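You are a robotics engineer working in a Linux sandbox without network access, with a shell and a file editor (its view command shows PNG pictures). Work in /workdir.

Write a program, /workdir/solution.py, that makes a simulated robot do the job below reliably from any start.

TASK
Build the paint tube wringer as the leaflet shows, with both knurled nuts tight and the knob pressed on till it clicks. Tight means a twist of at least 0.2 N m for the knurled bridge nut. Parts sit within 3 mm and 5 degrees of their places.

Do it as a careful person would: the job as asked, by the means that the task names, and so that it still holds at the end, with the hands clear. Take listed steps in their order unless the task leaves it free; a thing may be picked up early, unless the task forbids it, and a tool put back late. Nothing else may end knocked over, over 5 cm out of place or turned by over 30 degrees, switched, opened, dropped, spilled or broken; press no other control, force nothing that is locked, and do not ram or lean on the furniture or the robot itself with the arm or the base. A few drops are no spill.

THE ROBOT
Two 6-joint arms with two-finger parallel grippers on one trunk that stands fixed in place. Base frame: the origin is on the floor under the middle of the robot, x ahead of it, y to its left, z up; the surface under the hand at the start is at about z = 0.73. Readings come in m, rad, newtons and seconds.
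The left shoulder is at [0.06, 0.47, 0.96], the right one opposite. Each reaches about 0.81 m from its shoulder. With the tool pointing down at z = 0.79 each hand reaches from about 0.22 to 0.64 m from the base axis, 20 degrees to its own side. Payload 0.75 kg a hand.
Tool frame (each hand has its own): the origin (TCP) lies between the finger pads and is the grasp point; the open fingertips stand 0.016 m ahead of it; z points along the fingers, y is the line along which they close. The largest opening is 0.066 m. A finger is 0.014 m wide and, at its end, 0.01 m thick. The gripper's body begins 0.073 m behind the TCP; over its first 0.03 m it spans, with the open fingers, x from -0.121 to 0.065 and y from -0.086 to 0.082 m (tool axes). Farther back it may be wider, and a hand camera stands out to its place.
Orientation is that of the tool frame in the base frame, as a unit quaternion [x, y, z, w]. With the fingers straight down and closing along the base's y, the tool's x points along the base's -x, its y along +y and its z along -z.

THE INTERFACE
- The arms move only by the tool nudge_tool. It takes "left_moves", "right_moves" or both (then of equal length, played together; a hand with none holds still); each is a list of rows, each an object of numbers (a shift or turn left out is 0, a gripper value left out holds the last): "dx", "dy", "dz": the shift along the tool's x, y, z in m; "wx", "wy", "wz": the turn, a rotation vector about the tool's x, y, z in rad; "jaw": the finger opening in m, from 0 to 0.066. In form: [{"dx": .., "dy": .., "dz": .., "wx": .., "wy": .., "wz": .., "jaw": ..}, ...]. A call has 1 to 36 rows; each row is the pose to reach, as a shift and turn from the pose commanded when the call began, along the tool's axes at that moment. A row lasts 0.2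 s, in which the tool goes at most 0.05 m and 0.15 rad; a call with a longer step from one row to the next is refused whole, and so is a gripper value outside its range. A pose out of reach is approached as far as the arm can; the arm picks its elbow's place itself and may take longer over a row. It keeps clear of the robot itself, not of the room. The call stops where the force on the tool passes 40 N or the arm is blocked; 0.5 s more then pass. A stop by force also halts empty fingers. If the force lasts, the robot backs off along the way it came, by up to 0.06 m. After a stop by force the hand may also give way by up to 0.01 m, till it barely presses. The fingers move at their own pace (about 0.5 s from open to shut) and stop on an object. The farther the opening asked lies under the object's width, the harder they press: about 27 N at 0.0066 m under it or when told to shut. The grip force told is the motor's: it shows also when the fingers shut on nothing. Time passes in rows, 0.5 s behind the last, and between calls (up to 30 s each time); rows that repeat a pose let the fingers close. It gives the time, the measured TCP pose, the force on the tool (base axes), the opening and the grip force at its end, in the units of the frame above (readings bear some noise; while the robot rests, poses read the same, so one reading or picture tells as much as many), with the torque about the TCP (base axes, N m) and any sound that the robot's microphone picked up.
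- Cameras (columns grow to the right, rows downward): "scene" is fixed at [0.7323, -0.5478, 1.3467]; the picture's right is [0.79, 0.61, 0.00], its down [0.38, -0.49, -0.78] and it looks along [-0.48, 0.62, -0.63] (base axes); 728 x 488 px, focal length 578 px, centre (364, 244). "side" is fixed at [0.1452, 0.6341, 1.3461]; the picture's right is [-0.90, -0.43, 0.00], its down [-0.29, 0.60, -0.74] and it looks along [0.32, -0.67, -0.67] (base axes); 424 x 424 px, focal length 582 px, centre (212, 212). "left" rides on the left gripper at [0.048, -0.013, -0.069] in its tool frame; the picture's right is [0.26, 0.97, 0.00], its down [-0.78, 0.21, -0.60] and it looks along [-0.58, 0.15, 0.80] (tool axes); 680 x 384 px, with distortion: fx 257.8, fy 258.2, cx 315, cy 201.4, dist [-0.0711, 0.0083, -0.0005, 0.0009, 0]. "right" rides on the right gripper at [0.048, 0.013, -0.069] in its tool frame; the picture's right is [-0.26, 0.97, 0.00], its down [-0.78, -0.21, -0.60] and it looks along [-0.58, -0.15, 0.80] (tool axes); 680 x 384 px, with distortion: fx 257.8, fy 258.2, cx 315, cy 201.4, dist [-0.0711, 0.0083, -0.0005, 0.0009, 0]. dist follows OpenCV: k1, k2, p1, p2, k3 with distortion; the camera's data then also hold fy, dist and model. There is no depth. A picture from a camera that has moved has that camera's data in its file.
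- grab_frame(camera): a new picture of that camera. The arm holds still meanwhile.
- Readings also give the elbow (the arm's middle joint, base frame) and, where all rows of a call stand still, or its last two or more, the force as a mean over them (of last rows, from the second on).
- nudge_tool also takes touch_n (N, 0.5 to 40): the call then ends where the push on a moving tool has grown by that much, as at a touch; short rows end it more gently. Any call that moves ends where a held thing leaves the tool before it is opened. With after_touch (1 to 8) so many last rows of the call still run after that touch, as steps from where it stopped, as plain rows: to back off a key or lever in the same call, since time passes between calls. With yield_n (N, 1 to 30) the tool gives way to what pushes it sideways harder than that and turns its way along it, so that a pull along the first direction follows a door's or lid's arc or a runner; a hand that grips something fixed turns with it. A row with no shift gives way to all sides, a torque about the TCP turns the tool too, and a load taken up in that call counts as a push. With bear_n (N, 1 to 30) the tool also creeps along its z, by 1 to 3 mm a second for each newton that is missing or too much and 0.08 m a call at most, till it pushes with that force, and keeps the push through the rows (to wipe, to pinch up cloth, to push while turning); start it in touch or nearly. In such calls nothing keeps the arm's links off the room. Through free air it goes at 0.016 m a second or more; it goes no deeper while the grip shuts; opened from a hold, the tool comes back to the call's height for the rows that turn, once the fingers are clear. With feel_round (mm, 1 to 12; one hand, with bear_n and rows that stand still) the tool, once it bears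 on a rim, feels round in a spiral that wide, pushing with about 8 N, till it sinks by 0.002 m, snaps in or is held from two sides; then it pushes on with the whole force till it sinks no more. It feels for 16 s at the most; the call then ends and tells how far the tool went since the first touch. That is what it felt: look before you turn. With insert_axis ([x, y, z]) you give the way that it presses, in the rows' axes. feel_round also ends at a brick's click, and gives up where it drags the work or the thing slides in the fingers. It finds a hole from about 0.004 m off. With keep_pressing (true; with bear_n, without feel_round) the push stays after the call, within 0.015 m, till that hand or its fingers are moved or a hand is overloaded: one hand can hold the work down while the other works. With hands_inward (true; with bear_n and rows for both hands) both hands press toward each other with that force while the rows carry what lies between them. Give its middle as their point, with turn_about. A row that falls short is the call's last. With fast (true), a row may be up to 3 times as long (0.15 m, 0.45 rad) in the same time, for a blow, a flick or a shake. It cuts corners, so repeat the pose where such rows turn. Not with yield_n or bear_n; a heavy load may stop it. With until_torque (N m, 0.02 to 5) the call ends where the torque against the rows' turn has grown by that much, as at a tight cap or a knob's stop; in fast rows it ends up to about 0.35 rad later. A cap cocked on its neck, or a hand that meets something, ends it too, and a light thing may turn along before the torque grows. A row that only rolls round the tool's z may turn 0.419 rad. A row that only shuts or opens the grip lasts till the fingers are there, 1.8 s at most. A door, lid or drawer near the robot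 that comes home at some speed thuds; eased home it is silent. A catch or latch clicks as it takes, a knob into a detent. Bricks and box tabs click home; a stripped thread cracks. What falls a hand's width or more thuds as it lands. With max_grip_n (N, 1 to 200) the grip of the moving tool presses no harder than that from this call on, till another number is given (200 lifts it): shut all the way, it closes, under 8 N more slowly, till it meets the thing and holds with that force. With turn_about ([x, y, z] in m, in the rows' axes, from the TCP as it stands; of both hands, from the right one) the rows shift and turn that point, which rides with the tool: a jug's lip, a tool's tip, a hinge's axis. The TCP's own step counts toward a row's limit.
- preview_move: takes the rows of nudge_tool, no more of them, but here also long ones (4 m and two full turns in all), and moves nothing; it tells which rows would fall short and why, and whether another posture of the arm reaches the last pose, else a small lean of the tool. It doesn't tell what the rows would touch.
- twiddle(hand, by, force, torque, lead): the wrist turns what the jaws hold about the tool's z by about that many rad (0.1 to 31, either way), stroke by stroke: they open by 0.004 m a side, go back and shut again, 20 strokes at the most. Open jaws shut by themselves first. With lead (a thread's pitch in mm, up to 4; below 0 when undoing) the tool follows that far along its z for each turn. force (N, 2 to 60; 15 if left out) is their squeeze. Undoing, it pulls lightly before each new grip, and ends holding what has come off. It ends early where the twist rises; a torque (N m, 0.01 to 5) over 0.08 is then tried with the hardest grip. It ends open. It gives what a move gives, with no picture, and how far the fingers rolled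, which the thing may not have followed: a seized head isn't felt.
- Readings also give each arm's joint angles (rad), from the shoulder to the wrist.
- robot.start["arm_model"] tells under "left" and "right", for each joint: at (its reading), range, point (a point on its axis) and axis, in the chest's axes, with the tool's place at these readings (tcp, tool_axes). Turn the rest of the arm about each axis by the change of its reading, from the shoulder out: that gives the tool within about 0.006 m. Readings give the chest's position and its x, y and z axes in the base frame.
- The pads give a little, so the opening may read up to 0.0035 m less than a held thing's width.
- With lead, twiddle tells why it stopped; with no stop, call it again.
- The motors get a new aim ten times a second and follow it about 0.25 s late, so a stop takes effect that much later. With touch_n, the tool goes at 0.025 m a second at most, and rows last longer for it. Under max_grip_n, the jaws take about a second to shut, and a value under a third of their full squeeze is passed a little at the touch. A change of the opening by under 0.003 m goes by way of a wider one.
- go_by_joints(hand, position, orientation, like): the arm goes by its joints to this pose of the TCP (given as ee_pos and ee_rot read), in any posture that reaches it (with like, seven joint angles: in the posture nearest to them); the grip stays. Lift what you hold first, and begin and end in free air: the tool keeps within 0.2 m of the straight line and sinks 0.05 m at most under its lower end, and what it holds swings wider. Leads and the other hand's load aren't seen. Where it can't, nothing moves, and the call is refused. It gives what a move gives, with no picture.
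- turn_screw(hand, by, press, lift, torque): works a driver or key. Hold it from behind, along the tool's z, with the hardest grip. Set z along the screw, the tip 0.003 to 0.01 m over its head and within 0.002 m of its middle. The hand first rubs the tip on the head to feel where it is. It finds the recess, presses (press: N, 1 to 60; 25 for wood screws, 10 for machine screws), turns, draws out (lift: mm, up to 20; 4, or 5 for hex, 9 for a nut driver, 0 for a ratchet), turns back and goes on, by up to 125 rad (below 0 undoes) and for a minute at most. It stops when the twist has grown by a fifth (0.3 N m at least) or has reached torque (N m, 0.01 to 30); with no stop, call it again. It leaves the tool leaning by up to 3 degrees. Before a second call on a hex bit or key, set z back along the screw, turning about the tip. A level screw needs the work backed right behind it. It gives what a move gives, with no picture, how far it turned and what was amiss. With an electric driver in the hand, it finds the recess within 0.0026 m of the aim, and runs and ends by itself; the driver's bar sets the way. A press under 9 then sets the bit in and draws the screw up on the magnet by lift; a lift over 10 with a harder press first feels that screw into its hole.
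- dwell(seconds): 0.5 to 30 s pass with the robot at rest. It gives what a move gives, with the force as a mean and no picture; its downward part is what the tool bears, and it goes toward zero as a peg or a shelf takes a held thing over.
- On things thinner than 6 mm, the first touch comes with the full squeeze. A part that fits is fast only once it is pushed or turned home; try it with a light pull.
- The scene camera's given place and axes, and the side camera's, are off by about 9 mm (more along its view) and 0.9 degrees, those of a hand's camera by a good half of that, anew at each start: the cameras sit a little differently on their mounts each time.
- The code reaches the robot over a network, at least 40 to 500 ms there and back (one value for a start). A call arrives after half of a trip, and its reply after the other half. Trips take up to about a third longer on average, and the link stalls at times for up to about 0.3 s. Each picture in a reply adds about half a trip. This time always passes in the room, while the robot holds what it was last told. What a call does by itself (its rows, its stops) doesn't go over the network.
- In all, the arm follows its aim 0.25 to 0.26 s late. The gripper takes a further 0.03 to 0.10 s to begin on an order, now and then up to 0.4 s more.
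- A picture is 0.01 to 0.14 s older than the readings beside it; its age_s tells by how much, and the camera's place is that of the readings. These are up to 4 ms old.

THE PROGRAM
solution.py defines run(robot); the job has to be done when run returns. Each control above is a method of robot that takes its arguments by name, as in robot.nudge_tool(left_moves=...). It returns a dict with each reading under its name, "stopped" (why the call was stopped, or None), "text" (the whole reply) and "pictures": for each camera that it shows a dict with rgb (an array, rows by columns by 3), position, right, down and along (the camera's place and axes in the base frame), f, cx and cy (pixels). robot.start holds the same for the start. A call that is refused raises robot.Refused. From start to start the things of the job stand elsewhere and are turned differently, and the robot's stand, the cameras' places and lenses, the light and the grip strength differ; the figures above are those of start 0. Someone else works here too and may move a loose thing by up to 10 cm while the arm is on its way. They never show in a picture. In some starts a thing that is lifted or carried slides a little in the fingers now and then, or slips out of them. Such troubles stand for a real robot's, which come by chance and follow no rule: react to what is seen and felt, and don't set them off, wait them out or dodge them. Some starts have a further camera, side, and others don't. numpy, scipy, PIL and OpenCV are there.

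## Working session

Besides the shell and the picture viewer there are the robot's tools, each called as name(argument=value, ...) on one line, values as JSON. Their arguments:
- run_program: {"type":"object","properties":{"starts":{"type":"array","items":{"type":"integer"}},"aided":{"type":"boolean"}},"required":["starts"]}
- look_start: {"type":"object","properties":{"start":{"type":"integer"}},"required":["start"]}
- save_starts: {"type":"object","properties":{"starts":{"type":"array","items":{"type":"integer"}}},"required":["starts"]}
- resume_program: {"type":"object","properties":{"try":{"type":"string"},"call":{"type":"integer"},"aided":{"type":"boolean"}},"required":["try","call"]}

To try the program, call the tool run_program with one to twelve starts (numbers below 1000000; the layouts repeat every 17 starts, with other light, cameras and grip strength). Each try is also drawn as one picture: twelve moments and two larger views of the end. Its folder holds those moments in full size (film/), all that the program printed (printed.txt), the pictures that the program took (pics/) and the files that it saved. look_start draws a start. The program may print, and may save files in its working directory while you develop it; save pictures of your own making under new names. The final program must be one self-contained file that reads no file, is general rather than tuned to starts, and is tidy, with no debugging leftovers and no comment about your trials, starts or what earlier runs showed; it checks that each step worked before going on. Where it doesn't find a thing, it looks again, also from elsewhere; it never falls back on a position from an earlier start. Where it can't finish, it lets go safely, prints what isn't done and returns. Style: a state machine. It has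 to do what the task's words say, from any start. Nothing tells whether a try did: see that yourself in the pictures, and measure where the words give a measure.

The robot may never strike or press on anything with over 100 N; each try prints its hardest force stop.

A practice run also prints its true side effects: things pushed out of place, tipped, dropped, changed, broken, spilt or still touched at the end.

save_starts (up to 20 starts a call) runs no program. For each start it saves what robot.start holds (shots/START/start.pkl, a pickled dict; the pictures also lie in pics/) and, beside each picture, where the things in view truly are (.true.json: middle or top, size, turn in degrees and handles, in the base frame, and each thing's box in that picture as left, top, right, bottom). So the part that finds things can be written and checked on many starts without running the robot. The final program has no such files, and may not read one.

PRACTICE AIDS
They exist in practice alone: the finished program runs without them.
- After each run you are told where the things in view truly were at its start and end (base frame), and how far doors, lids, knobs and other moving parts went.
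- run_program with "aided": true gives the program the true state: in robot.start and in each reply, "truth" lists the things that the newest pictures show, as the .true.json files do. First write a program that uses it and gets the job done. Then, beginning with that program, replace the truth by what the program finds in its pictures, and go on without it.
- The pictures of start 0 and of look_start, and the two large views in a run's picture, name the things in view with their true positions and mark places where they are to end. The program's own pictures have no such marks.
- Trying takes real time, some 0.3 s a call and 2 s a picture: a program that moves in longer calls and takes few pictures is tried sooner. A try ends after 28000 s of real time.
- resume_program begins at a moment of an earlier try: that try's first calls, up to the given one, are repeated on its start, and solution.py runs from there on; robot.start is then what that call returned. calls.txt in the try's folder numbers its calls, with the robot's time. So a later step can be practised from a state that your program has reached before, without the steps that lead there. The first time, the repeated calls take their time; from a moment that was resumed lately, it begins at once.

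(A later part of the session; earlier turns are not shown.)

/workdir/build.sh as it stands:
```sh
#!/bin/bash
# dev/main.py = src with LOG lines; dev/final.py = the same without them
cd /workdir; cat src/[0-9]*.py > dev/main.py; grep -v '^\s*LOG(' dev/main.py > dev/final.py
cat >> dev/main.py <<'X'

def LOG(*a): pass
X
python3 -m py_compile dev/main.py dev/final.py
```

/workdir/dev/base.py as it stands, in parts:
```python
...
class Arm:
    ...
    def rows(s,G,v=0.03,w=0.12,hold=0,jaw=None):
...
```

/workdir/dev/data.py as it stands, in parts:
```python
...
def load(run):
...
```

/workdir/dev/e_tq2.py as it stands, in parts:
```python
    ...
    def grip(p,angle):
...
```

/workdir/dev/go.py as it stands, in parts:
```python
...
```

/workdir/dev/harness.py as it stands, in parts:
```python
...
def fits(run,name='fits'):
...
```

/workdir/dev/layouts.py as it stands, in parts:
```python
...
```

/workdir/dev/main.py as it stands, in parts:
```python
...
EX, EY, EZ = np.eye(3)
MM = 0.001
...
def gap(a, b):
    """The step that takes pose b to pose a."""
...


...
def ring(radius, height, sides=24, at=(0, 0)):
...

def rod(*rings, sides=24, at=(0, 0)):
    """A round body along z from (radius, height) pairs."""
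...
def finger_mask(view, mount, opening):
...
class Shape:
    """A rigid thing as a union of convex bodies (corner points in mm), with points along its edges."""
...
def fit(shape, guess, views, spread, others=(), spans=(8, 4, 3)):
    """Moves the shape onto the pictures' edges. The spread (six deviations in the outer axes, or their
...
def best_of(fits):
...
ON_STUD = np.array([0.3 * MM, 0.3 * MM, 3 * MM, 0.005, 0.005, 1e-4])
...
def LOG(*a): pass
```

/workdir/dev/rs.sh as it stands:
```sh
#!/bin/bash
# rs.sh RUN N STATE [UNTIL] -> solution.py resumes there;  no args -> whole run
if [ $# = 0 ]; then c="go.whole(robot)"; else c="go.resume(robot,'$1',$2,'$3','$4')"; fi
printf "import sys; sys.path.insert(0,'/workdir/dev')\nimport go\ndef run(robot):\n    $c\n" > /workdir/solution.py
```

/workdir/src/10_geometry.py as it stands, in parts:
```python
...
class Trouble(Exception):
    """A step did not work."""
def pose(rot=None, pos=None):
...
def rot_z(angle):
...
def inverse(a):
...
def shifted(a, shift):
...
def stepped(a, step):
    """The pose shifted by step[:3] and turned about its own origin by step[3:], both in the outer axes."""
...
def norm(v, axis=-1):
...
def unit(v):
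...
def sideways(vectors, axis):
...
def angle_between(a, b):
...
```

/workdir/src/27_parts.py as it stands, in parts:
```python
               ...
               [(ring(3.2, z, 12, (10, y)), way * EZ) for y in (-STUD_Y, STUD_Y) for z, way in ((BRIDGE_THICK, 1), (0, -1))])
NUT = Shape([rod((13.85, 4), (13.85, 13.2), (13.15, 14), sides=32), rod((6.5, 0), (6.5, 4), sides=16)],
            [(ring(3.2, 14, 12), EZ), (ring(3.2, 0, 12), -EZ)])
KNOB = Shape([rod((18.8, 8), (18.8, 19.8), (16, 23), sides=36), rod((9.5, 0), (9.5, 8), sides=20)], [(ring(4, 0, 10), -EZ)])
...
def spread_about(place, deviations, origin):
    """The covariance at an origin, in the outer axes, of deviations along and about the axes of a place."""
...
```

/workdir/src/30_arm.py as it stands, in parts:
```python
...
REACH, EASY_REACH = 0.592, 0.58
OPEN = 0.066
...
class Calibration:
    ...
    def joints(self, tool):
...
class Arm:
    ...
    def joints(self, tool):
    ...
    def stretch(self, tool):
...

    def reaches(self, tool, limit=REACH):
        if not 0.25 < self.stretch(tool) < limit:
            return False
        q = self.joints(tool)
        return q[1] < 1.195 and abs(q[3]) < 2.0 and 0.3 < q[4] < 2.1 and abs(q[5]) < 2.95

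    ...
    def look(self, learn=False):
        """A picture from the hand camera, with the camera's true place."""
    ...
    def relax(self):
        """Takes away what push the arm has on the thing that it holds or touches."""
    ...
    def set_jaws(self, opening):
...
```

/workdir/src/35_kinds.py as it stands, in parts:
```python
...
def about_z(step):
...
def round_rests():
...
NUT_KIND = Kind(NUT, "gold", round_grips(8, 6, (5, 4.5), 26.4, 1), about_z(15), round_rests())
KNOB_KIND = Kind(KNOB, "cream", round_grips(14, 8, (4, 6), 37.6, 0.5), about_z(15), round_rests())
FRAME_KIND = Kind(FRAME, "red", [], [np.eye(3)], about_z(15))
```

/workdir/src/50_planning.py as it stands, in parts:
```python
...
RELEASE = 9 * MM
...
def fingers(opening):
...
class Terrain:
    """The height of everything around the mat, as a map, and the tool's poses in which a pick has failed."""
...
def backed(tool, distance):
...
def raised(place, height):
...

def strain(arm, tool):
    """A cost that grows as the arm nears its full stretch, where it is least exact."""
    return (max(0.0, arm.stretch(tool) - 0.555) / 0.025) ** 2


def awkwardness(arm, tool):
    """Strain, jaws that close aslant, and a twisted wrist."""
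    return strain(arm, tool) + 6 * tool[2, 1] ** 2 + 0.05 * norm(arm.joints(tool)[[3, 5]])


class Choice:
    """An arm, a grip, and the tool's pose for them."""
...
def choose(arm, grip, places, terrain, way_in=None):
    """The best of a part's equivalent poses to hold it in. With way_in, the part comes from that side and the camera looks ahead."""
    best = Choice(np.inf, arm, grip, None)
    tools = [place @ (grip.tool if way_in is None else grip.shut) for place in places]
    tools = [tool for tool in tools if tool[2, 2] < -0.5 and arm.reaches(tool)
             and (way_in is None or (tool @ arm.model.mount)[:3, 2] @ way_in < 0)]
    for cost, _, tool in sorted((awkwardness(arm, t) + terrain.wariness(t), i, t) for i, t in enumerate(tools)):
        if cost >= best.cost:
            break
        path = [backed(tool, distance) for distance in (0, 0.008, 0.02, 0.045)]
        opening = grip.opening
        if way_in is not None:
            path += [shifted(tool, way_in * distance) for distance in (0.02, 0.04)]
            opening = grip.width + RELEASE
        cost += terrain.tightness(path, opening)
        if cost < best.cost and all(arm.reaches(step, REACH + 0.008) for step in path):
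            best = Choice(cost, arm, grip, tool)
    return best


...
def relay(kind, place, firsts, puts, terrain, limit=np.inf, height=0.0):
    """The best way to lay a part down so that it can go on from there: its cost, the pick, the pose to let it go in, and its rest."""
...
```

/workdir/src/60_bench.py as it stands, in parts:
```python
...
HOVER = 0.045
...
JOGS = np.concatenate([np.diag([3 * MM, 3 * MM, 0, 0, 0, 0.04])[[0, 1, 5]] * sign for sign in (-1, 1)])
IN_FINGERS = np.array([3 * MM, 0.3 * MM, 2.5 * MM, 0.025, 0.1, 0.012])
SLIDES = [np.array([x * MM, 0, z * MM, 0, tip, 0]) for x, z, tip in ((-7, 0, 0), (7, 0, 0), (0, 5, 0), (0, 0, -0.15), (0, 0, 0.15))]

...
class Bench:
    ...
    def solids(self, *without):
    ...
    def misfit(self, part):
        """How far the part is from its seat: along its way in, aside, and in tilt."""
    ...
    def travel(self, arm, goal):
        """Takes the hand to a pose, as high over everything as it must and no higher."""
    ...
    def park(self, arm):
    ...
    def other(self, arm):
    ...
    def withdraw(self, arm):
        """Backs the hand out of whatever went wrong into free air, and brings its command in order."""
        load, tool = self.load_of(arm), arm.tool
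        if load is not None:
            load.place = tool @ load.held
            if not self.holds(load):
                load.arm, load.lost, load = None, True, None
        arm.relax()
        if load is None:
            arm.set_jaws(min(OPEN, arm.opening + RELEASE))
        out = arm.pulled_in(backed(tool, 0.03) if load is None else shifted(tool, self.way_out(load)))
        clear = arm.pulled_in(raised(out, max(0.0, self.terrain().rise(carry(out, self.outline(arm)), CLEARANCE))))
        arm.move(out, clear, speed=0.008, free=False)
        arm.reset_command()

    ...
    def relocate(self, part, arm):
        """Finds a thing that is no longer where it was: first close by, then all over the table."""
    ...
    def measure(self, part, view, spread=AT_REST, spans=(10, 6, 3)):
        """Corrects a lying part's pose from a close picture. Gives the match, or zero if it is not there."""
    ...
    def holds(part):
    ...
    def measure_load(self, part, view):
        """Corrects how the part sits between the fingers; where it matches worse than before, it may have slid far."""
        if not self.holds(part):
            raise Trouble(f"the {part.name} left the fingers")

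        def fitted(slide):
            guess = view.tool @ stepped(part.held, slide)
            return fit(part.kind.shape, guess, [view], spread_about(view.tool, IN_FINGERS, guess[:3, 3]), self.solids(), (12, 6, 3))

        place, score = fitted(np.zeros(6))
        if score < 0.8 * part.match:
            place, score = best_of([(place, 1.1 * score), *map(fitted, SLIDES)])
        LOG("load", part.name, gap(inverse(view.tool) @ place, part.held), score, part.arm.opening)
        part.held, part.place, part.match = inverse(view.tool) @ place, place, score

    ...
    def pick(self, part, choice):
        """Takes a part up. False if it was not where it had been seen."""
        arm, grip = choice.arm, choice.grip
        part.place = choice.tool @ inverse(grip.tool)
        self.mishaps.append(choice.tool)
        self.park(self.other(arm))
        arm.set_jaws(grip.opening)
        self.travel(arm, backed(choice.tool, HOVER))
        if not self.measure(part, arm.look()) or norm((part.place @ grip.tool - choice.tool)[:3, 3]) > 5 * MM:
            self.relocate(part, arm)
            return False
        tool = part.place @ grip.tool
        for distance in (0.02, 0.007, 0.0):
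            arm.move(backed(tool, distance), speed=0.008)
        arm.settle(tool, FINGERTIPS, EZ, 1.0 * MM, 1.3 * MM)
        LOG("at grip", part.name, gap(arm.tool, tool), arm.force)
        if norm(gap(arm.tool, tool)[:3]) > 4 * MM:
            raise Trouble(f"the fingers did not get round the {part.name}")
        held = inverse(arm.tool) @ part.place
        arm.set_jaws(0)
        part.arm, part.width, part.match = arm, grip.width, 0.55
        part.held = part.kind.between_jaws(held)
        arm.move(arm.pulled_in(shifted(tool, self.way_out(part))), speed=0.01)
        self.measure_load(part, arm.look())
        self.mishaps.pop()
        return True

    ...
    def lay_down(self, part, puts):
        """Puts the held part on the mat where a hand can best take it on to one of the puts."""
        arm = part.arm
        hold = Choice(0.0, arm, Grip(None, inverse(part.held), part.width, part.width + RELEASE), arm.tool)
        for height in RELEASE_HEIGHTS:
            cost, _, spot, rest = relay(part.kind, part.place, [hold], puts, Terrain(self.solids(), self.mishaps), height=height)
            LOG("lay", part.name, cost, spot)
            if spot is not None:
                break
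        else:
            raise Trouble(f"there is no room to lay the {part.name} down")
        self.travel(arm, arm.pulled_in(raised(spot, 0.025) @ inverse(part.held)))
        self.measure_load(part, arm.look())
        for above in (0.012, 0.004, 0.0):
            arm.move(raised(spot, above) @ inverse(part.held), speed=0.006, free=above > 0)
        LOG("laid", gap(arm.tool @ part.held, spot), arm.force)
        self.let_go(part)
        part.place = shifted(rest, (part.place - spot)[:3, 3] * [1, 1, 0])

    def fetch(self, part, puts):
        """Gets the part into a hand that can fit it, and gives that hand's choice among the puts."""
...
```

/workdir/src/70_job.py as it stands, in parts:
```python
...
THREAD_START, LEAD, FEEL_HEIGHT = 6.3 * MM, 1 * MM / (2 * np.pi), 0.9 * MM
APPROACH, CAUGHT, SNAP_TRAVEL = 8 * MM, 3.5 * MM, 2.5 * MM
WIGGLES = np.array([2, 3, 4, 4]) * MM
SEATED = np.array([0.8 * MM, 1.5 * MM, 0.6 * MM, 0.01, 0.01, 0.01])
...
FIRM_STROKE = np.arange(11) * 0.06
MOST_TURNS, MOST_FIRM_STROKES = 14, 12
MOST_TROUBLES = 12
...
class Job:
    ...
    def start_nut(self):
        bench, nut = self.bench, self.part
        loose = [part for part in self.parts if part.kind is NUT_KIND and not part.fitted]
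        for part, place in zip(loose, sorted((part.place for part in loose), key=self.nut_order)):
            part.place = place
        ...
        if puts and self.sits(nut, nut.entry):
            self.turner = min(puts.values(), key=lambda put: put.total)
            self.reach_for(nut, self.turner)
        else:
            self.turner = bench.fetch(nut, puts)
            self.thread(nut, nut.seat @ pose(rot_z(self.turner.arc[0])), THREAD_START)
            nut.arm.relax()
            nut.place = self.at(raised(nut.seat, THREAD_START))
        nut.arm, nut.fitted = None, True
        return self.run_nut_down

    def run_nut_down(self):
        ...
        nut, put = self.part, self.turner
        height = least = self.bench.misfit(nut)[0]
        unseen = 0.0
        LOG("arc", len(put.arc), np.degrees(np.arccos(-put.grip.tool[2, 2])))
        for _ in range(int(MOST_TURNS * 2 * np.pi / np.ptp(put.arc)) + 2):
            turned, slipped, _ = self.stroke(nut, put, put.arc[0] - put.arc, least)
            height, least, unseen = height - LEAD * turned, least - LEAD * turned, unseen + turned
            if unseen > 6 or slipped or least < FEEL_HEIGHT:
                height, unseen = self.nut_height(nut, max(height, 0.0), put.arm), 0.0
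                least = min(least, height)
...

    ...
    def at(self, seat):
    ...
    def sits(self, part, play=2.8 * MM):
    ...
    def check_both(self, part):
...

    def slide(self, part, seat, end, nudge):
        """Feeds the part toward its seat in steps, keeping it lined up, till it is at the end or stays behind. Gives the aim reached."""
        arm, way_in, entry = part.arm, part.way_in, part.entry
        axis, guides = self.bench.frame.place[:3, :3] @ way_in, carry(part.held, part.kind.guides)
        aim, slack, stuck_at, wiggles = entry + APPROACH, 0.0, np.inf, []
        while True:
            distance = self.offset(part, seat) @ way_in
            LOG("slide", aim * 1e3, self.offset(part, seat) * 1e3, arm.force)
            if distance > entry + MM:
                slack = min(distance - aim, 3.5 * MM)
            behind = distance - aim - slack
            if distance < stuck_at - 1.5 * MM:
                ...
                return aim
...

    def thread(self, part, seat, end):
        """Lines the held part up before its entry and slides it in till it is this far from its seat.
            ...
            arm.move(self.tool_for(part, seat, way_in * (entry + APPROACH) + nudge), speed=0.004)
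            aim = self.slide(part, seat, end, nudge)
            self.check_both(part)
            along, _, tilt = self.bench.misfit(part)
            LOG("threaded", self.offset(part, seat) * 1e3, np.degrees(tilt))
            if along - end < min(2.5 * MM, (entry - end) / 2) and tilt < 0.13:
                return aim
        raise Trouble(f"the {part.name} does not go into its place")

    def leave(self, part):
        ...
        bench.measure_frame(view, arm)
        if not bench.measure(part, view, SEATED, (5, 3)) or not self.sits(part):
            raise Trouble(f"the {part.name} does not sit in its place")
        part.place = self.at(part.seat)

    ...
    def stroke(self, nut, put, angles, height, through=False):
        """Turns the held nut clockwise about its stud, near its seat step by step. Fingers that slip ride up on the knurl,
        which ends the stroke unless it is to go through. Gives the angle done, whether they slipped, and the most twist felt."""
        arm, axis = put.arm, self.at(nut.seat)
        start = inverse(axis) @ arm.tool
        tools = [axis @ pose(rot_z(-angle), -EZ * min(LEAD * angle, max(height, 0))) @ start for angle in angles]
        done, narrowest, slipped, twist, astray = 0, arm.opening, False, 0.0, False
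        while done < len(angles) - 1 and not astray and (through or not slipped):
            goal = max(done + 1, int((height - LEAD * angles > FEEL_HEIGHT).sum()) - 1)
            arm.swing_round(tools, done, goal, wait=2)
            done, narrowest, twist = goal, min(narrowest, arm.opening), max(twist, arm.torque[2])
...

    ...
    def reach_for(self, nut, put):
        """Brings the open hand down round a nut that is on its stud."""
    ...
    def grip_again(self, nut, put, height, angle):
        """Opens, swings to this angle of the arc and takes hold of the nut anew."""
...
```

```bash
cd /workdir/dev && cat > nh.py <<'E'
# nut height as measured during tighten_nut (true: 0) for several nut models
from data import *
import main,os,re
def build(r,rt,zb,zc,zt,h,step=2.0): return Shape([rod((r,zb),(r,zc),(rt,zt),sides=32), rod((6.5,0),(6.5,4),sides=16)],[(ring(h,zt,12),EZ),(ring(3.2,0,12),-EZ)],step=step)
M=[build(*m) for m in ((13.85,13.15,4,13.2,14,3.2),(13.7,13.0,4,13.2,14,3.1),(13.6,12.9,4,13.2,14,3.1),(13.5,12.9,4,13.2,14,3.1))]
for r in sorted(glob.glob('/workdir/runs/'+(sys.argv[1] if len(sys.argv)>1 else '041')+'_*')):
    run=r.split('/')[-1]; F=H.fits(run); on=False; rows=[]
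    for l in open(r+'/log.txt'):
        w=l.split()
        if len(w)<3: continue
        if w[1]=='==':
            if rows: print(run,' | '.join(' '.join(f'{x:5.2f}' for x in (a[:,0].mean(),a[:,0].max(),a[:,1].mean())) for a in np.array(rows).transpose(1,0,2))); rows=[]
            on='tighten_nut' in l
        if on and w[1]=='measure' and 'nut' in l:
            c=int(w[0]); f=f'{r}/views/{c:04d}.pkl'
            if not os.path.exists(f): continue
            v=H.load(f); v.fingers=finger_mask(v,v.mount,v.opening); fs=[f for f in F if f[0]==c and f[1]=='NUT'][0]; v.place=fs[5]
            if v.opening>.032 : continue
            o=[fit(m,fs[2],[v],ON_STUD,(),(10,6,3)) for m in M]
            rows.append([((p[2,3]-.083)*1e3,s) for p,s in o])
E
python3 nh.py
```

```text
041_start53 -0.19 -0.18  0.68 | -0.08 -0.06  0.66 |  0.00  0.02  0.64 |  0.00  0.01  0.73
041_start53 -0.15 -0.07  0.66 | -0.14 -0.06  0.66 | -0.12 -0.03  0.65 | -0.08  0.01  0.74
041_start60 -0.25 -0.22  0.68 | -0.18 -0.16  0.66 | -0.14 -0.12  0.63 | -0.14 -0.11  0.71
041_start60 -0.26 -0.10  0.65 | -0.22 -0.04  0.65 | -0.18 -0.00  0.65 | -0.17  0.01  0.76
041_start61 -0.60 -0.56  0.59 | -0.41 -0.34  0.58 | -0.17 -0.06  0.59 | -0.19 -0.10  0.60
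041_start61 -0.23 -0.23  0.68 |  0.01  0.02  0.67 |  0.18  0.19  0.65 |  0.22  0.23  0.70
041_start62  0.04  0.08  0.61 |  0.06  0.08  0.62 |  0.07  0.11  0.62 |  0.11  0.14  0.73
041_start63 -0.05 -0.02  0.72 |  0.16  0.20  0.70 |  0.30  0.35  0.68 |  0.32  0.35  0.76
041_start63  0.20  0.24  0.63 |  0.22  0.26  0.65 |  0.24  0.28  0.65 |  0.27  0.30  0.76
041_start64 -0.23 -0.19  0.65 | -0.20 -0.20  0.65 | -0.18 -0.17  0.64 | -0.15 -0.14  0.73
041_start64 -0.05  0.00  0.71 |  0.15  0.21  0.70 |  0.28  0.34  0.68 |  0.28  0.33  0.75
041_start65  0.10  0.15  0.72 |  0.22  0.25  0.71 |  0.30  0.33  0.70 |  0.31  0.36  0.78
041_start65  0.13  0.15  0.68 |  0.14  0.17  0.68 |  0.16  0.18  0.67 |  0.20  0.22  0.73
```

```bash
cd /workdir && python3 - <<'E'
import re
def sub(f,a,b,n=1):
    s=open(f).read(); assert s.count(a)==n,(f,a,s.count(a)); open(f,'w').write(s.replace(a,b))
f='src/27_parts.py'
sub(f,'''NUT = Shape([rod((13.85, 4), (13.85, 13.2), (13.15, 14), sides=32), rod((6.5, 0), (6.5, 4), sides=16)],
            [(ring(3.2, 14, 12), EZ), (ring(3.2, 0, 12), -EZ)])''','''NUT = Shape([rod((13.5, 4), (13.5, 13.2), (12.9, 14), sides=32), rod((6.5, 0), (6.5, 4), sides=16)],
            [(ring(3.1, 14, 12), EZ), (ring(3.2, 0, 12), -EZ)])''')
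f='src/30_arm.py'
sub(f,'''    def reaches(self, tool, limit=REACH):
        if not 0.25 < self.stretch(tool) < limit:
            return False
        q = self.joints(tool)
        return q[1] < 1.195 and abs(q[3]) < 2.0 and 0.3 < q[4] < 2.1 and abs(q[5]) < 2.95''','''    def reaches(self, tool, limit=REACH, least_bend=0.3):
        if not 0.25 < self.stretch(tool) < limit:
            return False
        q = self.joints(tool)
        return q[1] < 1.195 and abs(q[3]) < 2.0 and least_bend < q[4] < 2.1 and abs(q[5]) < 2.95''')
f='src/35_kinds.py'
sub(f,'''37.6, 0.5), about_z(15), round_rests())''','''37.6, 0.5), about_z(7.5), round_rests())''')
f='src/50_planning.py'
sub(f,'''def strain(arm, tool):
    """A cost that grows as the arm nears its full stretch, where it is least exact."""
    return (max(0.0, arm.stretch(tool) - 0.555) / 0.025) ** 2


def awkwardness(arm, tool):
    """Strain, jaws that close aslant, and a twisted wrist."""
    return strain(arm, tool) + 6 * tool[2, 1] ** 2 + 0.05 * norm(arm.joints(tool)[[3, 5]])
''','''def awkwardness(arm, tool):
    """A cost for nearing full stretch, the shoulder's stop or a straight wrist, for jaws that close aslant and for a twisted wrist."""
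    q = arm.joints(tool)
    nearness = np.array([(arm.stretch(tool) - 0.555) / 0.025, (q[1] - 1.13) / 0.04, (0.45 - q[4]) / 0.15])
    return (nearness.clip(0) ** 2).sum() + 6 * tool[2, 1] ** 2 + 0.05 * norm(q[[3, 5]])
''')
sub(f,'arm.reaches(step, REACH + 0.008) for','arm.reaches(step, REACH + 0.008, 0.18) for')
f='src/60_bench.py'
sub(f,'''IN_FINGERS = np.array([3 * MM, 0.3 * MM, 2.5 * MM, 0.025, 0.1, 0.012])
''','''SNUG = np.array([0.3 * MM, 0.3 * MM, 0.3 * MM, 0.02, 0.012, 0.012])
IN_FINGERS = np.array([3 * MM, 0.3 * MM, 2.5 * MM, 0.025, 0.1, 0.012])
SINKING = np.array([0, 0, 2.5 * MM, 0, 0, 0])
''')
sub(f,'''        """Corrects how the part sits between the fingers; where it matches worse than before, it may have slid far."""
        if not self.holds(part):
            raise Trouble(f"the {part.name} left the fingers")

        def fitted(slide):
            guess = view.tool @ stepped(part.held, slide)
            return fit(part.kind.shape, guess, [view], spread_about(view.tool, IN_FINGERS, guess[:3, 3]), self.solids(), (12, 6, 3))

        place, score = fitted(np.zeros(6))
        if score < 0.8 * part.match:
            place, score = best_of([(place, 1.1 * score), *map(fitted, SLIDES)])
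''','''        """Corrects how the part sits between the fingers. It is taken to have slid only where that matches clearly better."""
        if not self.holds(part):
            raise Trouble(f"the {part.name} left the fingers")

        def fitted(deviations, slide=0 * SNUG):
            guess = view.tool @ stepped(part.held, slide)
            spread = spread_about(view.tool, deviations, guess[:3, 3]) + np.diag(SINKING ** 2)
            return fit(part.kind.shape, guess, [view], spread, self.solids(), (12, 6, 3))

        snug, loose = fitted(SNUG), fitted(IN_FINGERS)
        if max(snug[1], loose[1]) < 0.8 * part.match:
            loose = best_of([loose] + [fitted(IN_FINGERS, slide) for slide in SLIDES])
        place, score = loose if loose[1] > 1.12 * snug[1] else snug
''')
sub(f,'''LOG("load", part.name, gap(inverse(view.tool) @ place, part.held), score, part.arm.opening)''','''LOG("load", part.name, gap(inverse(view.tool) @ place, part.held), snug[1], loose[1], part.arm.opening)''')
sub(f,'''        arm.relax()
        if load is None:
            arm.set_jaws(min(OPEN, arm.opening + RELEASE))
        out =''','''        if load is None:
            arm.set_jaws(min(OPEN, arm.opening + RELEASE))
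        arm.relax()
        out =''')
sub(f,'''        self.mishaps.append(choice.tool)
        self.park(self.other(arm))
        arm.set_jaws(grip.opening)
        self.travel(arm, backed(choice.tool, HOVER))
        if not self.measure(part, arm.look()) or norm((part.place @ grip.tool - choice.tool)[:3, 3]) > 5 * MM:
            self.relocate(part, arm)
            return False
        tool = part.place @ grip.tool
''','''        self.mishaps.append(choice.tool)
        self.park(self.other(arm))
        arm.set_jaws(grip.opening)
        self.travel(arm, backed(choice.tool, HOVER))
        match, tool = self.measure(part, arm.look()), part.place @ grip.tool
        if not match or norm((tool - choice.tool)[:3, 3]) > 5 * MM:
            self.mishaps.pop()
            if match < 0.4:
                self.relocate(part, arm)
            return False
''')
sub(f,'''            cost, _, spot, rest = relay(part.kind, part.place, [hold], puts, Terrain(self.solids(), self.mishaps), height=height)
            LOG("lay", part.name, cost, spot)
''','''            _, _, spot, rest = relay(part.kind, part.place, [hold], puts, Terrain(self.solids(), self.mishaps), height=height)
            LOG("lay", part.name, spot)
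''')
f='src/70_job.py'
sub(f,'''APPROACH, CAUGHT, SNAP_TRAVEL = 8 * MM, 3.5 * MM, 2.5 * MM''','''APPROACH, CAUGHT, SKIDDED, SNAP_TRAVEL = 8 * MM, 3.5 * MM, 3.5 * MM, 2.5 * MM''')
sub(f,'''            self.turner = min(puts.values(), key=lambda put: put.total)
            self.reach_for(nut, self.turner)
        else:
            self.turner = bench.fetch(nut, puts)
            self.thread(nut, nut.seat @ pose(rot_z(self.turner.arc[0])), THREAD_START)
            nut.arm.relax()
            nut.place = self.at(raised(nut.seat, THREAD_START))
        nut.arm, nut.fitted = None, True
        return self.run_nut_down
''','''            put = min(puts.values(), key=lambda put: put.total)
            self.reach_for(nut, put)
        else:
            put = bench.fetch(nut, puts)
            self.thread(nut, nut.seat @ pose(rot_z(put.arc[0])), THREAD_START)
            put.arm.relax()
            nut.arm, nut.place = None, self.at(raised(nut.seat, THREAD_START))
            if angle_between(put.arm.tool[:3, 2], put.tool[:3, 2]) > 0.05:
                self.grip_again(nut, put, THREAD_START, put.arc[0])
        self.turner, nut.fitted = put, True
        return self.run_nut_down
''')
sub(f,'''        unseen = 0.0
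        LOG("arc", len(put.arc), np.degrees(np.arccos(-put.grip.tool[2, 2])))
        for _ in range(int(MOST_TURNS * 2 * np.pi / np.ptp(put.arc)) + 2):
            turned, slipped, _ = self.stroke(nut, put, put.arc[0] - put.arc, least)
            height, least, unseen = height - LEAD * turned, least - LEAD * turned, unseen + turned
            if unseen > 6 or slipped or least < FEEL_HEIGHT:
''','''        angles, unseen, spent = put.arc[0] - put.arc, 0.0, 0.0
        LOG("arc", len(put.arc), np.degrees(np.arccos(-put.grip.tool[2, 2])))
        while spent < MOST_TURNS * 2 * np.pi:
            turned, slipped, _ = self.stroke(nut, put, angles, least)
            height, least, unseen, spent = height - LEAD * turned, least - LEAD * turned, unseen + turned, spent + max(turned, 1.0)
            if unseen > 6 or slipped or turned < angles[-1] or least < FEEL_HEIGHT:
''')
sub(f,'''    def slide(self, part, seat, end, nudge):
        """Feeds the part toward its seat in steps, keeping it lined up, till it is at the end or stays behind. Gives the aim reached."""''','''    def slide(self, part, seat, end, nudge, aim):
        """Feeds the part toward its seat in steps, keeping it lined up, till it is at the end, stays behind or skids off.
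        Gives the aim reached."""''')
sub(f,'''        aim, slack, stuck_at, wiggles = entry + APPROACH, 0.0, np.inf, []
        while True:
            distance = self.offset(part, seat) @ way_in
            LOG("slide", aim * 1e3, self.offset(part, seat) * 1e3, arm.force)
            if distance > entry + MM:
                slack = min(distance - aim, 3.5 * MM)
''','''        slack, stuck_at, wiggles = 0.0, np.inf, []
        while True:
            offset = self.offset(part, seat)
            distance = offset @ way_in
            LOG("slide", aim * 1e3, offset * 1e3, arm.force)
            if distance > entry + MM:
                slack = np.clip(distance - aim, 0, CAUGHT)
            elif norm(sideways(offset, way_in)) > SKIDDED:
                return aim
''')
sub(f,'''            aim = self.slide(part, seat, end, nudge)
            self.check_both(part)
            along, _, tilt = self.bench.misfit(part)
            LOG("threaded", self.offset(part, seat) * 1e3, np.degrees(tilt))
            if along - end < min(2.5 * MM, (entry - end) / 2) and tilt < 0.13:
                return aim
''','''            along = entry + APPROACH
            for _ in range(2):
                aim = self.slide(part, seat, end, nudge, along)
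                self.check_both(part)
                along, aside, tilt = self.bench.misfit(part)
                LOG("threaded", self.offset(part, seat) * 1e3, np.degrees(tilt))
                if along - end < min(2.5 * MM, (entry - end) / 2) and aside < SKIDDED and tilt < 0.13:
                    return aim
                if along > entry - 5 * MM or aside > 2.5 * MM or tilt > 0.13:
                    break
''')
sub(f,'''        if not bench.measure(part, view, SEATED, (5, 3)) or not self.sits(part):
''','''        part.place, score = fit(part.kind.shape, part.place, [view], SEATED, bench.solids(part), (5, 3))
        LOG("seated", part.name, gap(part.place, self.at(part.seat)), score)
        if score < 0.35 or not self.sits(part):
''')
sub(f,'''        arm, axis = put.arm, self.at(nut.seat)
        start = inverse(axis) @ arm.tool
''','''        arm, axis = put.arm, self.at(nut.seat)
        closing = unit(sideways(arm.tool[:3, 1], EZ))
        axis = shifted(axis, closing * (closing @ (arm.tool - axis)[:3, 3]))
        start = inverse(axis) @ arm.tool
''')
sub(f,'''            goal = max(done + 1, int((height - LEAD * angles > FEEL_HEIGHT).sum()) - 1)
''','''            goal = np.clip((height - LEAD * angles > FEEL_HEIGHT).sum() - 1, done + 1, done + LONGEST_SWING)
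''')
sub(f,'''MOST_TURNS, MOST_FIRM_STROKES = 14, 12''','''LONGEST_SWING, MOST_TURNS, MOST_FIRM_STROKES = 14, 14, 12''')
E
./build.sh && ls runs/041_start58 | head -30; cd dev; time python3 pl.py "[9,10,1,13]"
```

```text
calls.txt
fits.pkl
log.txt
moves.pkl
printed.txt
replies.txt
solution.py
state_141.pkl
state_202.pkl
state_286.pkl
state_313.pkl
state_471.pkl
state_513.pkl
state_539.pkl
state_622.pkl
state_659.pkl
state_70.pkl
state_702.pkl
state_734.pkl
views
 9  |stee 0.1 l0>0 |bras 0.1 l0>0 |brid 9.1 r31r(-70,-111) l6>0 |nutL 1.1 l15>15a43 |nutR 2.5 l30>30a24 |knob 4.2 r40>56 25s
10  |stee 0.1 l0>0 |bras 0.1 l0>0 |brid 3.1 l16>15 |nutL 11.0 l12r(-105,0) l5>5a42 |nutR 3.3 r5(-140,-188) l0>0a41 |knob 4.2 r40>56 51s
 1  |stee 0.7 l0>10 |bras 0.7 l10>10 |brid 1.9 r31>30 |nutL 1.5 l5>5a25 |nutR 4.5 r30>30a17 |knob 4.5 l15(-105,38) r35>55 46s
13  |stee 0.1 l0>0 |bras 0.1 l0>0 |brid 6.1 r19(-70,-114) l6>0 |nutL 5.4 r30(-105,0) l5>5a42 |nutR 2.9 r0(-105,-112) l0>0a41 |knob 1.1 r35>55 86s
real	3m31.249s
user	3m24.652s
sys	0m0.377s
```

```bash
cd /workdir; du -sh runs/* | sort -h | tail -30; df -h /workdir | tail -1; free -m; grep -n "runs/0" dev/*.py | cut -c1-150 | head -20
```

```text
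1.8M	runs/031_start5
2.1M	runs/031_start3
2.1M	runs/035_start3
2.1M	runs/035_start5
2.2M	runs/035_start16
2.2M	runs/035_start4
2.3M	runs/031_start11
4.2M	runs/035_start13
5.4M	runs/018_start3
32M	runs/003_start4
41M	runs/004_start0
41M	runs/004_start11
41M	runs/004_start13
41M	runs/004_start15
41M	runs/004_start3
41M	runs/004_start5
45M	runs/041_start58
55M	runs/041_start62
61M	runs/041_start53
62M	runs/039_start41
63M	runs/041_start65
71M	runs/039_start45
73M	runs/041_start60
77M	runs/041_start61
78M	runs/041_start63
82M	runs/041_start64
85M	runs/039_start39
100M	runs/039_start44
373M	runs/039_start34
379M	runs/039_start35
/dev/vda        252G  3.4G   78G   5% /
               total        used        free      shared  buff/cache   available
Mem:            3987         351        3529          13         330        3636
Swap:              0           0           0
dev/br.py:3:for run in sorted(glob.glob('/workdir/runs/03[159]_*')+glob.glob('/workdir/runs/04*')):
dev/ch.py:5:    for r in sorted(glob.glob('/workdir/runs/04[1-9]_*'))+sorted(glob.glob('/workdir/runs/039_start*')):
dev/rn.py:5:    for r in sorted(glob.glob(f'/workdir/runs/{pat}'))+sorted(glob.glob('/workdir/runs/039_start*')):
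dev/t1.py:4:_,job=None,H.load('/workdir/runs/027_start11/state_70.pkl')
dev/t2.py:3:M=H.fits('028_start11','moves'); marks={int(l.split()[0]):l.split()[1] for l in open('/workdir/runs/028_start11/log.txt')}
dev/t2.py:5:for l in open('/workdir/runs/028_start11/replies.txt'):
dev/t5.py:2:job=H.load('/workdir/runs/041_start61/state_791.pkl'); b=job.bench; knob=job.part
```

```bash
cd /workdir && rm -rf runs/039_start34/views runs/039_start35/views && dev/rs.sh && cat solution.py
```

```text
import sys; sys.path.insert(0,'/workdir/dev')
import go
def run(robot):
    go.whole(robot)
```

run_program(starts=[68,69,71,72,74,76,78,83,84])

```text
start 68: the program ran to its end; ended at 1477 s after 782 calls; force stops 0; side effects: none; picture: runs/042_start68/film.png
truly, at the start (base frame, m): steel drive roller middle [0.329, 0.193, 0.753], turned 0.0 degrees; brass roller middle [0.429, 0.205, 0.753], turned 0.0 degrees; black bridge middle [0.416, -0.229, 0.742], turned 139.0 degrees; knurled bridge nut middle [0.492, 0.107, 0.745], turned -39.0 degrees; knurled bridge nut middle [0.276, -0.217, 0.745], turned -24.0 degrees; cream knob middle [0.283, 0.055, 0.749], turned -48.0 degrees; wringer frame middle [0.392, 0.03, 0.784], turned -90.0 degrees; wringer work mat middle [0.39, 0.03, 0.743], turned -90.0 degrees
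truly, at the end (base frame, m): steel drive roller middle [0.41, 0.02, 0.776], turned 0.0 degrees; brass roller middle [0.41, 0.032, 0.797], turned 0.0 degrees; black bridge middle [0.417, 0.03, 0.812], turned -90.0 degrees; knurled bridge nut middle [0.426, 0.071, 0.828], turned 162.0 degrees; knurled bridge nut middle [0.426, -0.009, 0.828], turned 43.0 degrees; cream knob middle [0.41, -0.034, 0.776], turned 180.0 degrees
Trouble: the left nut left the fingers
Trouble: stopped in row 18 (right hand): the held thing left the tool; the commanded pose is now the measured one
The wringer is built.
calls 782 t 1476.6 real 1788 cpu 151

start 69: the program ran to its end; ended at 1519 s after 799 calls; force stops 0; side effects: none; picture: runs/042_start69/film.png
truly, at the start (base frame, m): steel drive roller middle [0.38, 0.193, 0.753], turned 0.0 degrees; brass roller middle [0.48, 0.205, 0.753], turned 0.0 degrees; black bridge middle [0.439, -0.191, 0.745], turned 120.0 degrees; knurled bridge nut middle [0.325, -0.029, 0.745], turned 34.0 degrees; knurled bridge nut middle [0.561, -0.05, 0.745], turned -42.0 degrees; cream knob middle [0.543, 0.115, 0.749], turned 130.0 degrees; wringer frame middle [0.443, 0.03, 0.784], turned -90.0 degrees; wringer work mat middle [0.44, 0.03, 0.743], turned -90.0 degrees
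truly, at the end (base frame, m): steel drive roller middle [0.465, 0.017, 0.776], turned 3.0 degrees; brass roller middle [0.464, 0.03, 0.797], turned 2.0 degrees; black bridge middle [0.471, 0.03, 0.812], turned -88.0 degrees; knurled bridge nut middle [0.48, 0.069, 0.828], turned 98.0 degrees; knurled bridge nut middle [0.482, -0.011, 0.828], turned -56.0 degrees; cream knob middle [0.467, -0.037, 0.776], turned 3.0 degrees
The wringer is built.
calls 799 t 1518.9 real 1985 cpu 130

start 71: the program ran to its end; ended at 1620 s after 749 calls; force stops 0; side effects: none; picture: runs/042_start71/film.png
truly, at the start (base frame, m): steel drive roller middle [0.279, 0.193, 0.753], turned 0.0 degrees; brass roller middle [0.379, 0.205, 0.753], turned 0.0 degrees; black bridge middle [0.46, 0.038, 0.745], turned 67.0 degrees; knurled bridge nut middle [0.214, -0.218, 0.745], turned -92.0 degrees; knurled bridge nut middle [0.303, -0.12, 0.745], turned 69.0 degrees; cream knob middle [0.397, -0.085, 0.749], turned -129.0 degrees; wringer frame middle [0.342, 0.03, 0.784], turned -90.0 degrees; wringer work mat middle [0.34, 0.03, 0.743], turned -90.0 degrees; wringer leaflet middle [0.637, 0.119, 0.863], turned -89.0 degrees
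truly, at the end (base frame, m): steel drive roller middle [0.358, 0.019, 0.776], turned -1.0 degrees; brass roller middle [0.358, 0.029, 0.797], turned -1.0 degrees; black bridge middle [0.366, 0.03, 0.812], turned -91.0 degrees; knurled bridge nut middle [0.375, -0.011, 0.828], turned -147.0 degrees; knurled bridge nut middle [0.376, 0.069, 0.828], turned -54.0 degrees; cream knob middle [0.357, -0.035, 0.776], turned -1.0 degrees
The wringer is built.
calls 749 t 1620.3 real 2092 cpu 182

start 72: the program ran to its end; ended at 1645 s after 919 calls; force stops 0; side effects: none; picture: runs/042_start72/film.png
truly, at the start (base frame, m): steel drive roller middle [0.33, 0.243, 0.753], turned 0.0 degrees; brass roller middle [0.43, 0.255, 0.753], turned 0.0 degrees; black bridge middle [0.485, -0.026, 0.745], turned -20.0 degrees; knurled bridge nut middle [0.378, -0.126, 0.745], turned 38.0 degrees; knurled bridge nut middle [0.244, -0.077, 0.745], turned 97.0 degrees; cream knob middle [0.292, 0.021, 0.749], turned 163.0 degrees; wringer frame middle [0.393, 0.08, 0.784], turned -90.0 degrees; wringer work mat middle [0.39, 0.08, 0.743], turned -90.0 degrees; wringer leaflet middle [0.693, 0.116, 0.863], turned -89.0 degrees
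truly, at the end (base frame, m): steel drive roller middle [0.412, 0.073, 0.776], turned 1.0 degrees; brass roller middle [0.411, 0.085, 0.797], turned 1.0 degrees; black bridge middle [0.419, 0.084, 0.812], turned -90.0 degrees; knurled bridge nut middle [0.429, 0.044, 0.828], turned 108.0 degrees; knurled bridge nut middle [0.428, 0.124, 0.828], turned 150.0 degrees; cream knob middle [0.412, 0.019, 0.776], turned 1.0 degrees; wringer frame middle [0.394, 0.083, 0.784], turned -90.0 degrees
The wringer is built.
calls 919 t 1644.6 real 2226 cpu 115

start 74: the program ran to its end; ended at 1413 s after 779 calls; force stops 0; side effects: none; picture: runs/042_start74/film.png
truly, at the start (base frame, m): steel drive roller middle [0.38, 0.193, 0.753], turned 0.0 degrees; brass roller middle [0.48, 0.205, 0.753], turned 0.0 degrees; black bridge middle [0.303, -0.209, 0.742], turned 88.0 degrees; knurled bridge nut middle [0.322, 0.147, 0.745], turned 22.0 degrees; knurled bridge nut middle [0.563, -0.081, 0.745], turned -40.0 degrees; cream knob middle [0.313, 0.01, 0.749], turned 80.0 degrees; wringer frame middle [0.442, 0.03, 0.784], turned -90.0 degrees; wringer work mat middle [0.44, 0.03, 0.743], turned -90.0 degrees
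truly, at the end (base frame, m): steel drive roller middle [0.467, 0.008, 0.776], turned 1.0 degrees; brass roller middle [0.467, 0.02, 0.797], turned 1.0 degrees; black bridge middle [0.474, 0.019, 0.812], turned -89.0 degrees; knurled bridge nut middle [0.483, 0.059, 0.828], turned 70.0 degrees; knurled bridge nut middle [0.484, -0.021, 0.828], turned -103.0 degrees; cream knob middle [0.467, -0.045, 0.776], turned -179.0 degrees
The wringer is built.
calls 779 t 1413.2 real 1820 cpu 112

start 76: the program ran to its end; ended at 2502 s after 1664 calls; force stops 0; side effects: none; picture: runs/042_start76/film.png
truly, at the start (base frame, m): steel drive roller middle [0.28, 0.293, 0.753], turned 0.0 degrees; brass roller middle [0.38, 0.305, 0.753], turned 0.0 degrees; black bridge middle [0.434, -0.037, 0.748], turned -172.0 degrees; knurled bridge nut middle [0.447, 0.026, 0.745], turned -90.0 degrees; knurled bridge nut middle [0.339, 0.033, 0.745], turned -81.0 degrees; cream knob middle [0.412, -0.101, 0.749], turned -175.0 degrees; wringer frame middle [0.343, 0.13, 0.784], turned -90.0 degrees; wringer work mat middle [0.34, 0.13, 0.743], turned -90.0 degrees; wringer leaflet middle [0.658, 0.078, 0.863], turned -100.0 degrees
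truly, at the end (base frame, m): steel drive roller middle [0.362, 0.118, 0.776], turned 1.0 degrees; brass roller middle [0.361, 0.129, 0.797], turned 1.0 degrees; black bridge middle [0.368, 0.128, 0.812], turned -89.0 degrees; knurled bridge nut middle [0.379, 0.089, 0.828], turned 161.0 degrees; knurled bridge nut middle [0.378, 0.169, 0.828], turned 112.0 degrees; cream knob middle [0.362, 0.064, 0.776], turned 1.0 degrees; wringer frame middle [0.344, 0.128, 0.784], turned -89.0 degrees; wringer work mat middle [0.34, 0.13, 0.743], turned -90.0 degrees
Trouble: the left nut does not run down its stud
Trouble: the right nut does not run down its stud
The wringer is built.
calls 1664 t 2501.8 real 3717 cpu 172

start 78: the program ran to its end; ended at 714 s after 350 calls; force stops 0; side effects: none; picture: runs/042_start78/film.png
truly, at the start (base frame, m): steel drive roller middle [0.43, 0.343, 0.753], turned 0.0 degrees; brass roller middle [0.53, 0.355, 0.753], turned 0.0 degrees; black bridge middle [0.508, 0.063, 0.745], turned -180.0 degrees; knurled bridge nut middle [0.579, 0.142, 0.745], turned -96.0 degrees; knurled bridge nut middle [0.507, -0.114, 0.737], turned 44.0 degrees; cream knob middle [0.424, -0.121, 0.741], turned 114.0 degrees; wringer frame middle [0.493, 0.18, 0.784], turned -90.0 degrees; wringer work mat middle [0.49, 0.18, 0.743], turned -90.0 degrees; wringer leaflet middle [0.8, 0.257, 0.863], turned -86.0 degrees
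truly, at the end (base frame, m): steel drive roller middle [0.508, 0.208, 0.776], turned 15.0 degrees; brass roller middle [0.505, 0.22, 0.797], turned 15.0 degrees; black bridge middle [0.512, 0.221, 0.812], turned -76.0 degrees; knurled bridge nut middle [0.511, 0.262, 0.834], turned -137.0 degrees; knurled bridge nut middle [0.507, -0.114, 0.737], turned 44.0 degrees; cream knob middle [0.424, -0.121, 0.741], turned 114.0 degrees; wringer frame middle [0.488, 0.215, 0.784], turned -75.0 degrees; wringer work mat middle [0.491, 0.18, 0.743], turned -90.0 degrees
Trouble: the left nut does not go into its place
Trouble: stopped in row 4 (left hand): the arm was blocked; the commanded pose is now the measured one
Trouble: stopped in row 4 (left hand): the arm was blocked; the commanded pose is now the measured one
Trouble: stopped in row 4 (left hand): the arm was blocked; the commanded pose is now the measured one
Trouble: stopped in row 4 (left hand): the arm was blocked; the commanded pose is now the measured one
Not done: left nut, right nut, knob
calls 350 t 713.5 real 1004 cpu 142

start 83: the program ran to its end; ended at 1799 s after 1060 calls; force stops 0; side effects: none; picture: runs/042_start83/film.png
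truly, at the start (base frame, m): steel drive roller middle [0.38, 0.143, 0.753], turned 0.0 degrees; brass roller middle [0.48, 0.155, 0.753], turned 0.0 degrees; black bridge middle [0.496, -0.248, 0.747], turned 14.0 degrees; knurled bridge nut middle [0.54, -0.098, 0.745], turned 62.0 degrees; knurled bridge nut middle [0.438, -0.129, 0.745], turned -52.0 degrees; cream knob middle [0.305, -0.291, 0.744], turned -115.0 degrees; wringer frame middle [0.443, -0.02, 0.784], turned -90.0 degrees; wringer work mat middle [0.44, -0.02, 0.743], turned -90.0 degrees
truly, at the end (base frame, m): steel drive roller middle [0.466, -0.029, 0.776], turned 4.0 degrees; brass roller middle [0.465, -0.017, 0.797], turned 5.0 degrees; black bridge middle [0.472, -0.018, 0.812], turned -85.0 degrees; knurled bridge nut middle [0.478, 0.023, 0.828], turned 42.0 degrees; knurled bridge nut middle [0.485, -0.056, 0.828], turned -10.0 degrees; cream knob middle [0.47, -0.082, 0.776], turned -176.0 degrees
Trouble: the frame is not where it was
Trouble: the knob does not go into its place
The wringer is built.
calls 1060 t 1799.0 real 2246 cpu 146

start 84: the program ran to its end; ended at 1319 s after 709 calls; force stops 0; side effects: none; picture: runs/042_start84/film.png
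truly, at the start (base frame, m): steel drive roller middle [0.38, 0.293, 0.753], turned 0.0 degrees; brass roller middle [0.48, 0.305, 0.753], turned 0.0 degrees; black bridge middle [0.476, -0.146, 0.742], turned -86.0 degrees; knurled bridge nut middle [0.564, 0.186, 0.745], turned 178.0 degrees; knurled bridge nut middle [0.331, 0.088, 0.745], turned 36.0 degrees; cream knob middle [0.314, 0.251, 0.749], turned 142.0 degrees; wringer frame middle [0.443, 0.13, 0.784], turned -90.0 degrees; wringer work mat middle [0.44, 0.13, 0.743], turned -90.0 degrees
truly, at the end (base frame, m): steel drive roller middle [0.458, 0.118, 0.776], turned -1.0 degrees; brass roller middle [0.458, 0.129, 0.797], turned -1.0 degrees; black bridge middle [0.466, 0.128, 0.812], turned -92.0 degrees; knurled bridge nut middle [0.477, 0.168, 0.828], turned 92.0 degrees; knurled bridge nut middle [0.474, 0.088, 0.828], turned 180.0 degrees; cream knob middle [0.457, 0.064, 0.776], turned -1.0 degrees; wringer frame middle [0.441, 0.129, 0.784], turned -92.0 degrees; wringer work mat middle [0.44, 0.13, 0.743], turned -90.0 degrees
The wringer is built.
calls 709 t 1318.7 real 1684 cpu 138
```

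View /workdir/runs/042_start74/film.png

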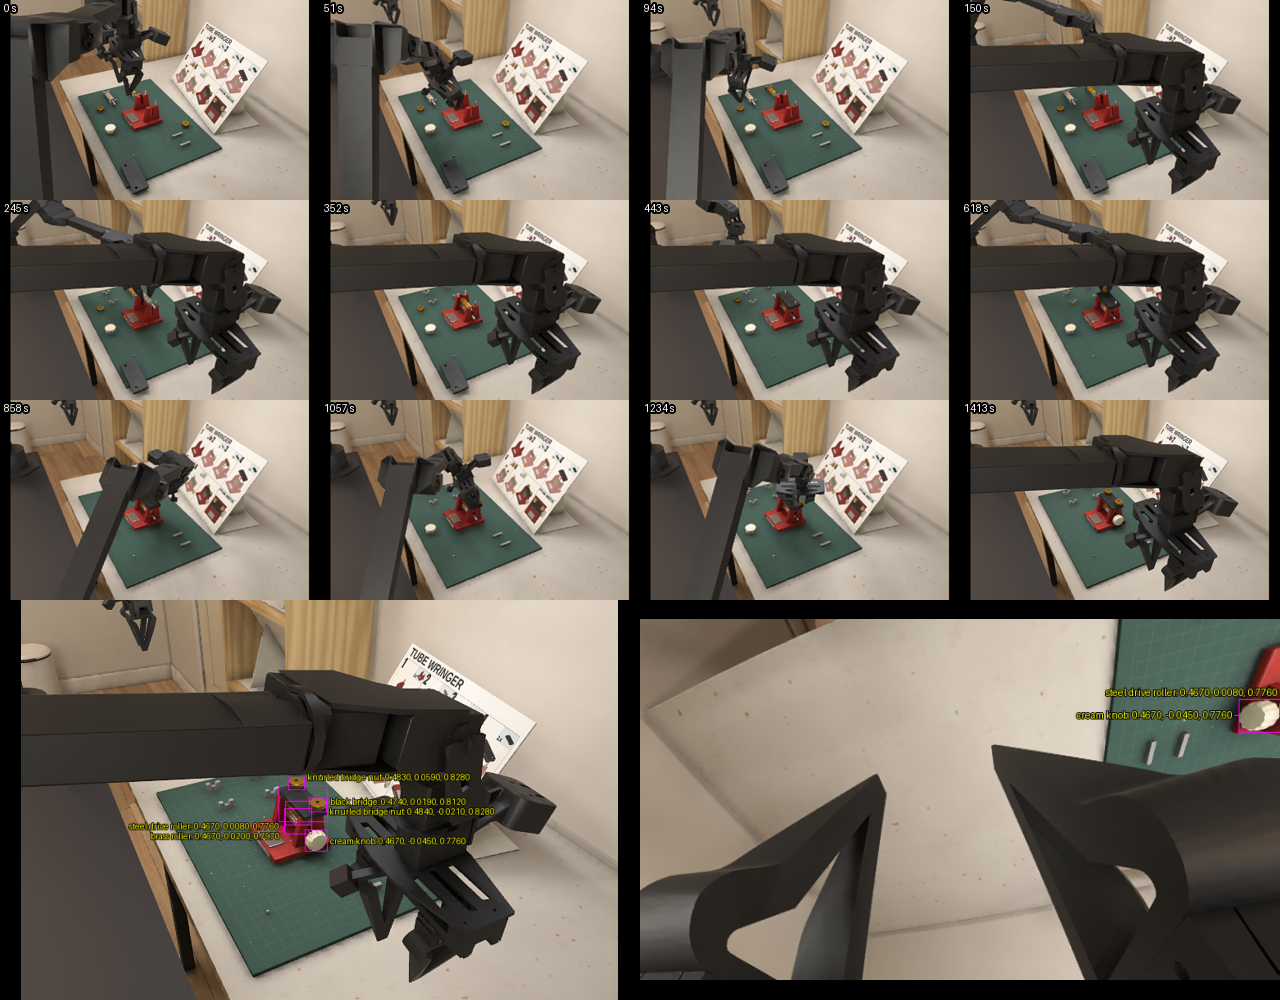

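```bash
cd /workdir; ls runs/042_start74 runs/042_start74/film; grep -nE "== state|TROUBLE|!!" runs/042_start78/log.txt | cut -c1-200
```

```text
runs/042_start74:
calls.txt
film
film.png
fits.pkl
log.txt
moves.pkl
pics
printed.txt
replies.txt
solution.py
state_113.pkl
state_156.pkl
state_202.pkl
state_239.pkl
state_361.pkl
state_403.pkl
state_459.pkl
state_662.pkl
state_70.pkl
state_732.pkl
state_777.pkl
views

runs/042_start74/film:
00_0s.png
01_51s.png
02_94s.png
03_150s.png
04_245s.png
05_352s.png
06_443s.png
07_618s.png
08_858s.png
09_1057s.png
10_1234s.png
11_1413s.png
26:65 == state 65 lower_in steel roller t=183.1
89:113 == state 113 lower_in brass roller t=284.9
142:157 == state 157 lower_in bridge t=351.2
183:191 == state 191 start_nut left nut t=413.8
352:333 TROUBLE the left nut does not go into its place
353:333 == state 333 recover left nut t=680.2
354:335 !! stops so far: 1 stopped in row 4 (left hand): the arm was blocked; the commanded pose is now the measured one
355:335 TROUBLE stopped in row 4 (left hand): the arm was blocked; the commanded pose is now the measured one
356:335 == state 335 recover left nut t=684.2
357:336 !! stops so far: 1
358:337 !! stops so far: 2 stopped in row 4 (left hand): the arm was blocked; the commanded pose is now the measured one
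359:337 TROUBLE stopped in row 4 (left hand): the arm was blocked; the commanded pose is now the measured one
360:337 == state 337 recover left nut t=687.2
361:338 !! stops so far: 2
362:339 !! stops so far: 3 stopped in row 4 (left hand): the arm was blocked; the commanded pose is now the measured one
363:339 TROUBLE stopped in row 4 (left hand): the arm was blocked; the commanded pose is now the measured one
364:339 == state 339 recover left nut t=690.2
365:340 !! stops so far: 3
366:341 !! stops so far: 4 stopped in row 4 (left hand): the arm was blocked; the commanded pose is now the measured one
367:341 TROUBLE stopped in row 4 (left hand): the arm was blocked; the commanded pose is now the measured one
368:341 == state 341 give_up left nut t=693.1
369:342 !! stops so far: 4
370:343 !! stops so far: 4
371:344 !! stops so far: 4
372:345 !! stops so far: 4
373:346 !! stops so far: 4
374:347 !! stops so far: 4
375:348 !! stops so far: 4
376:349 !! stops so far: 4
377:350 !! stops so far: 4
```

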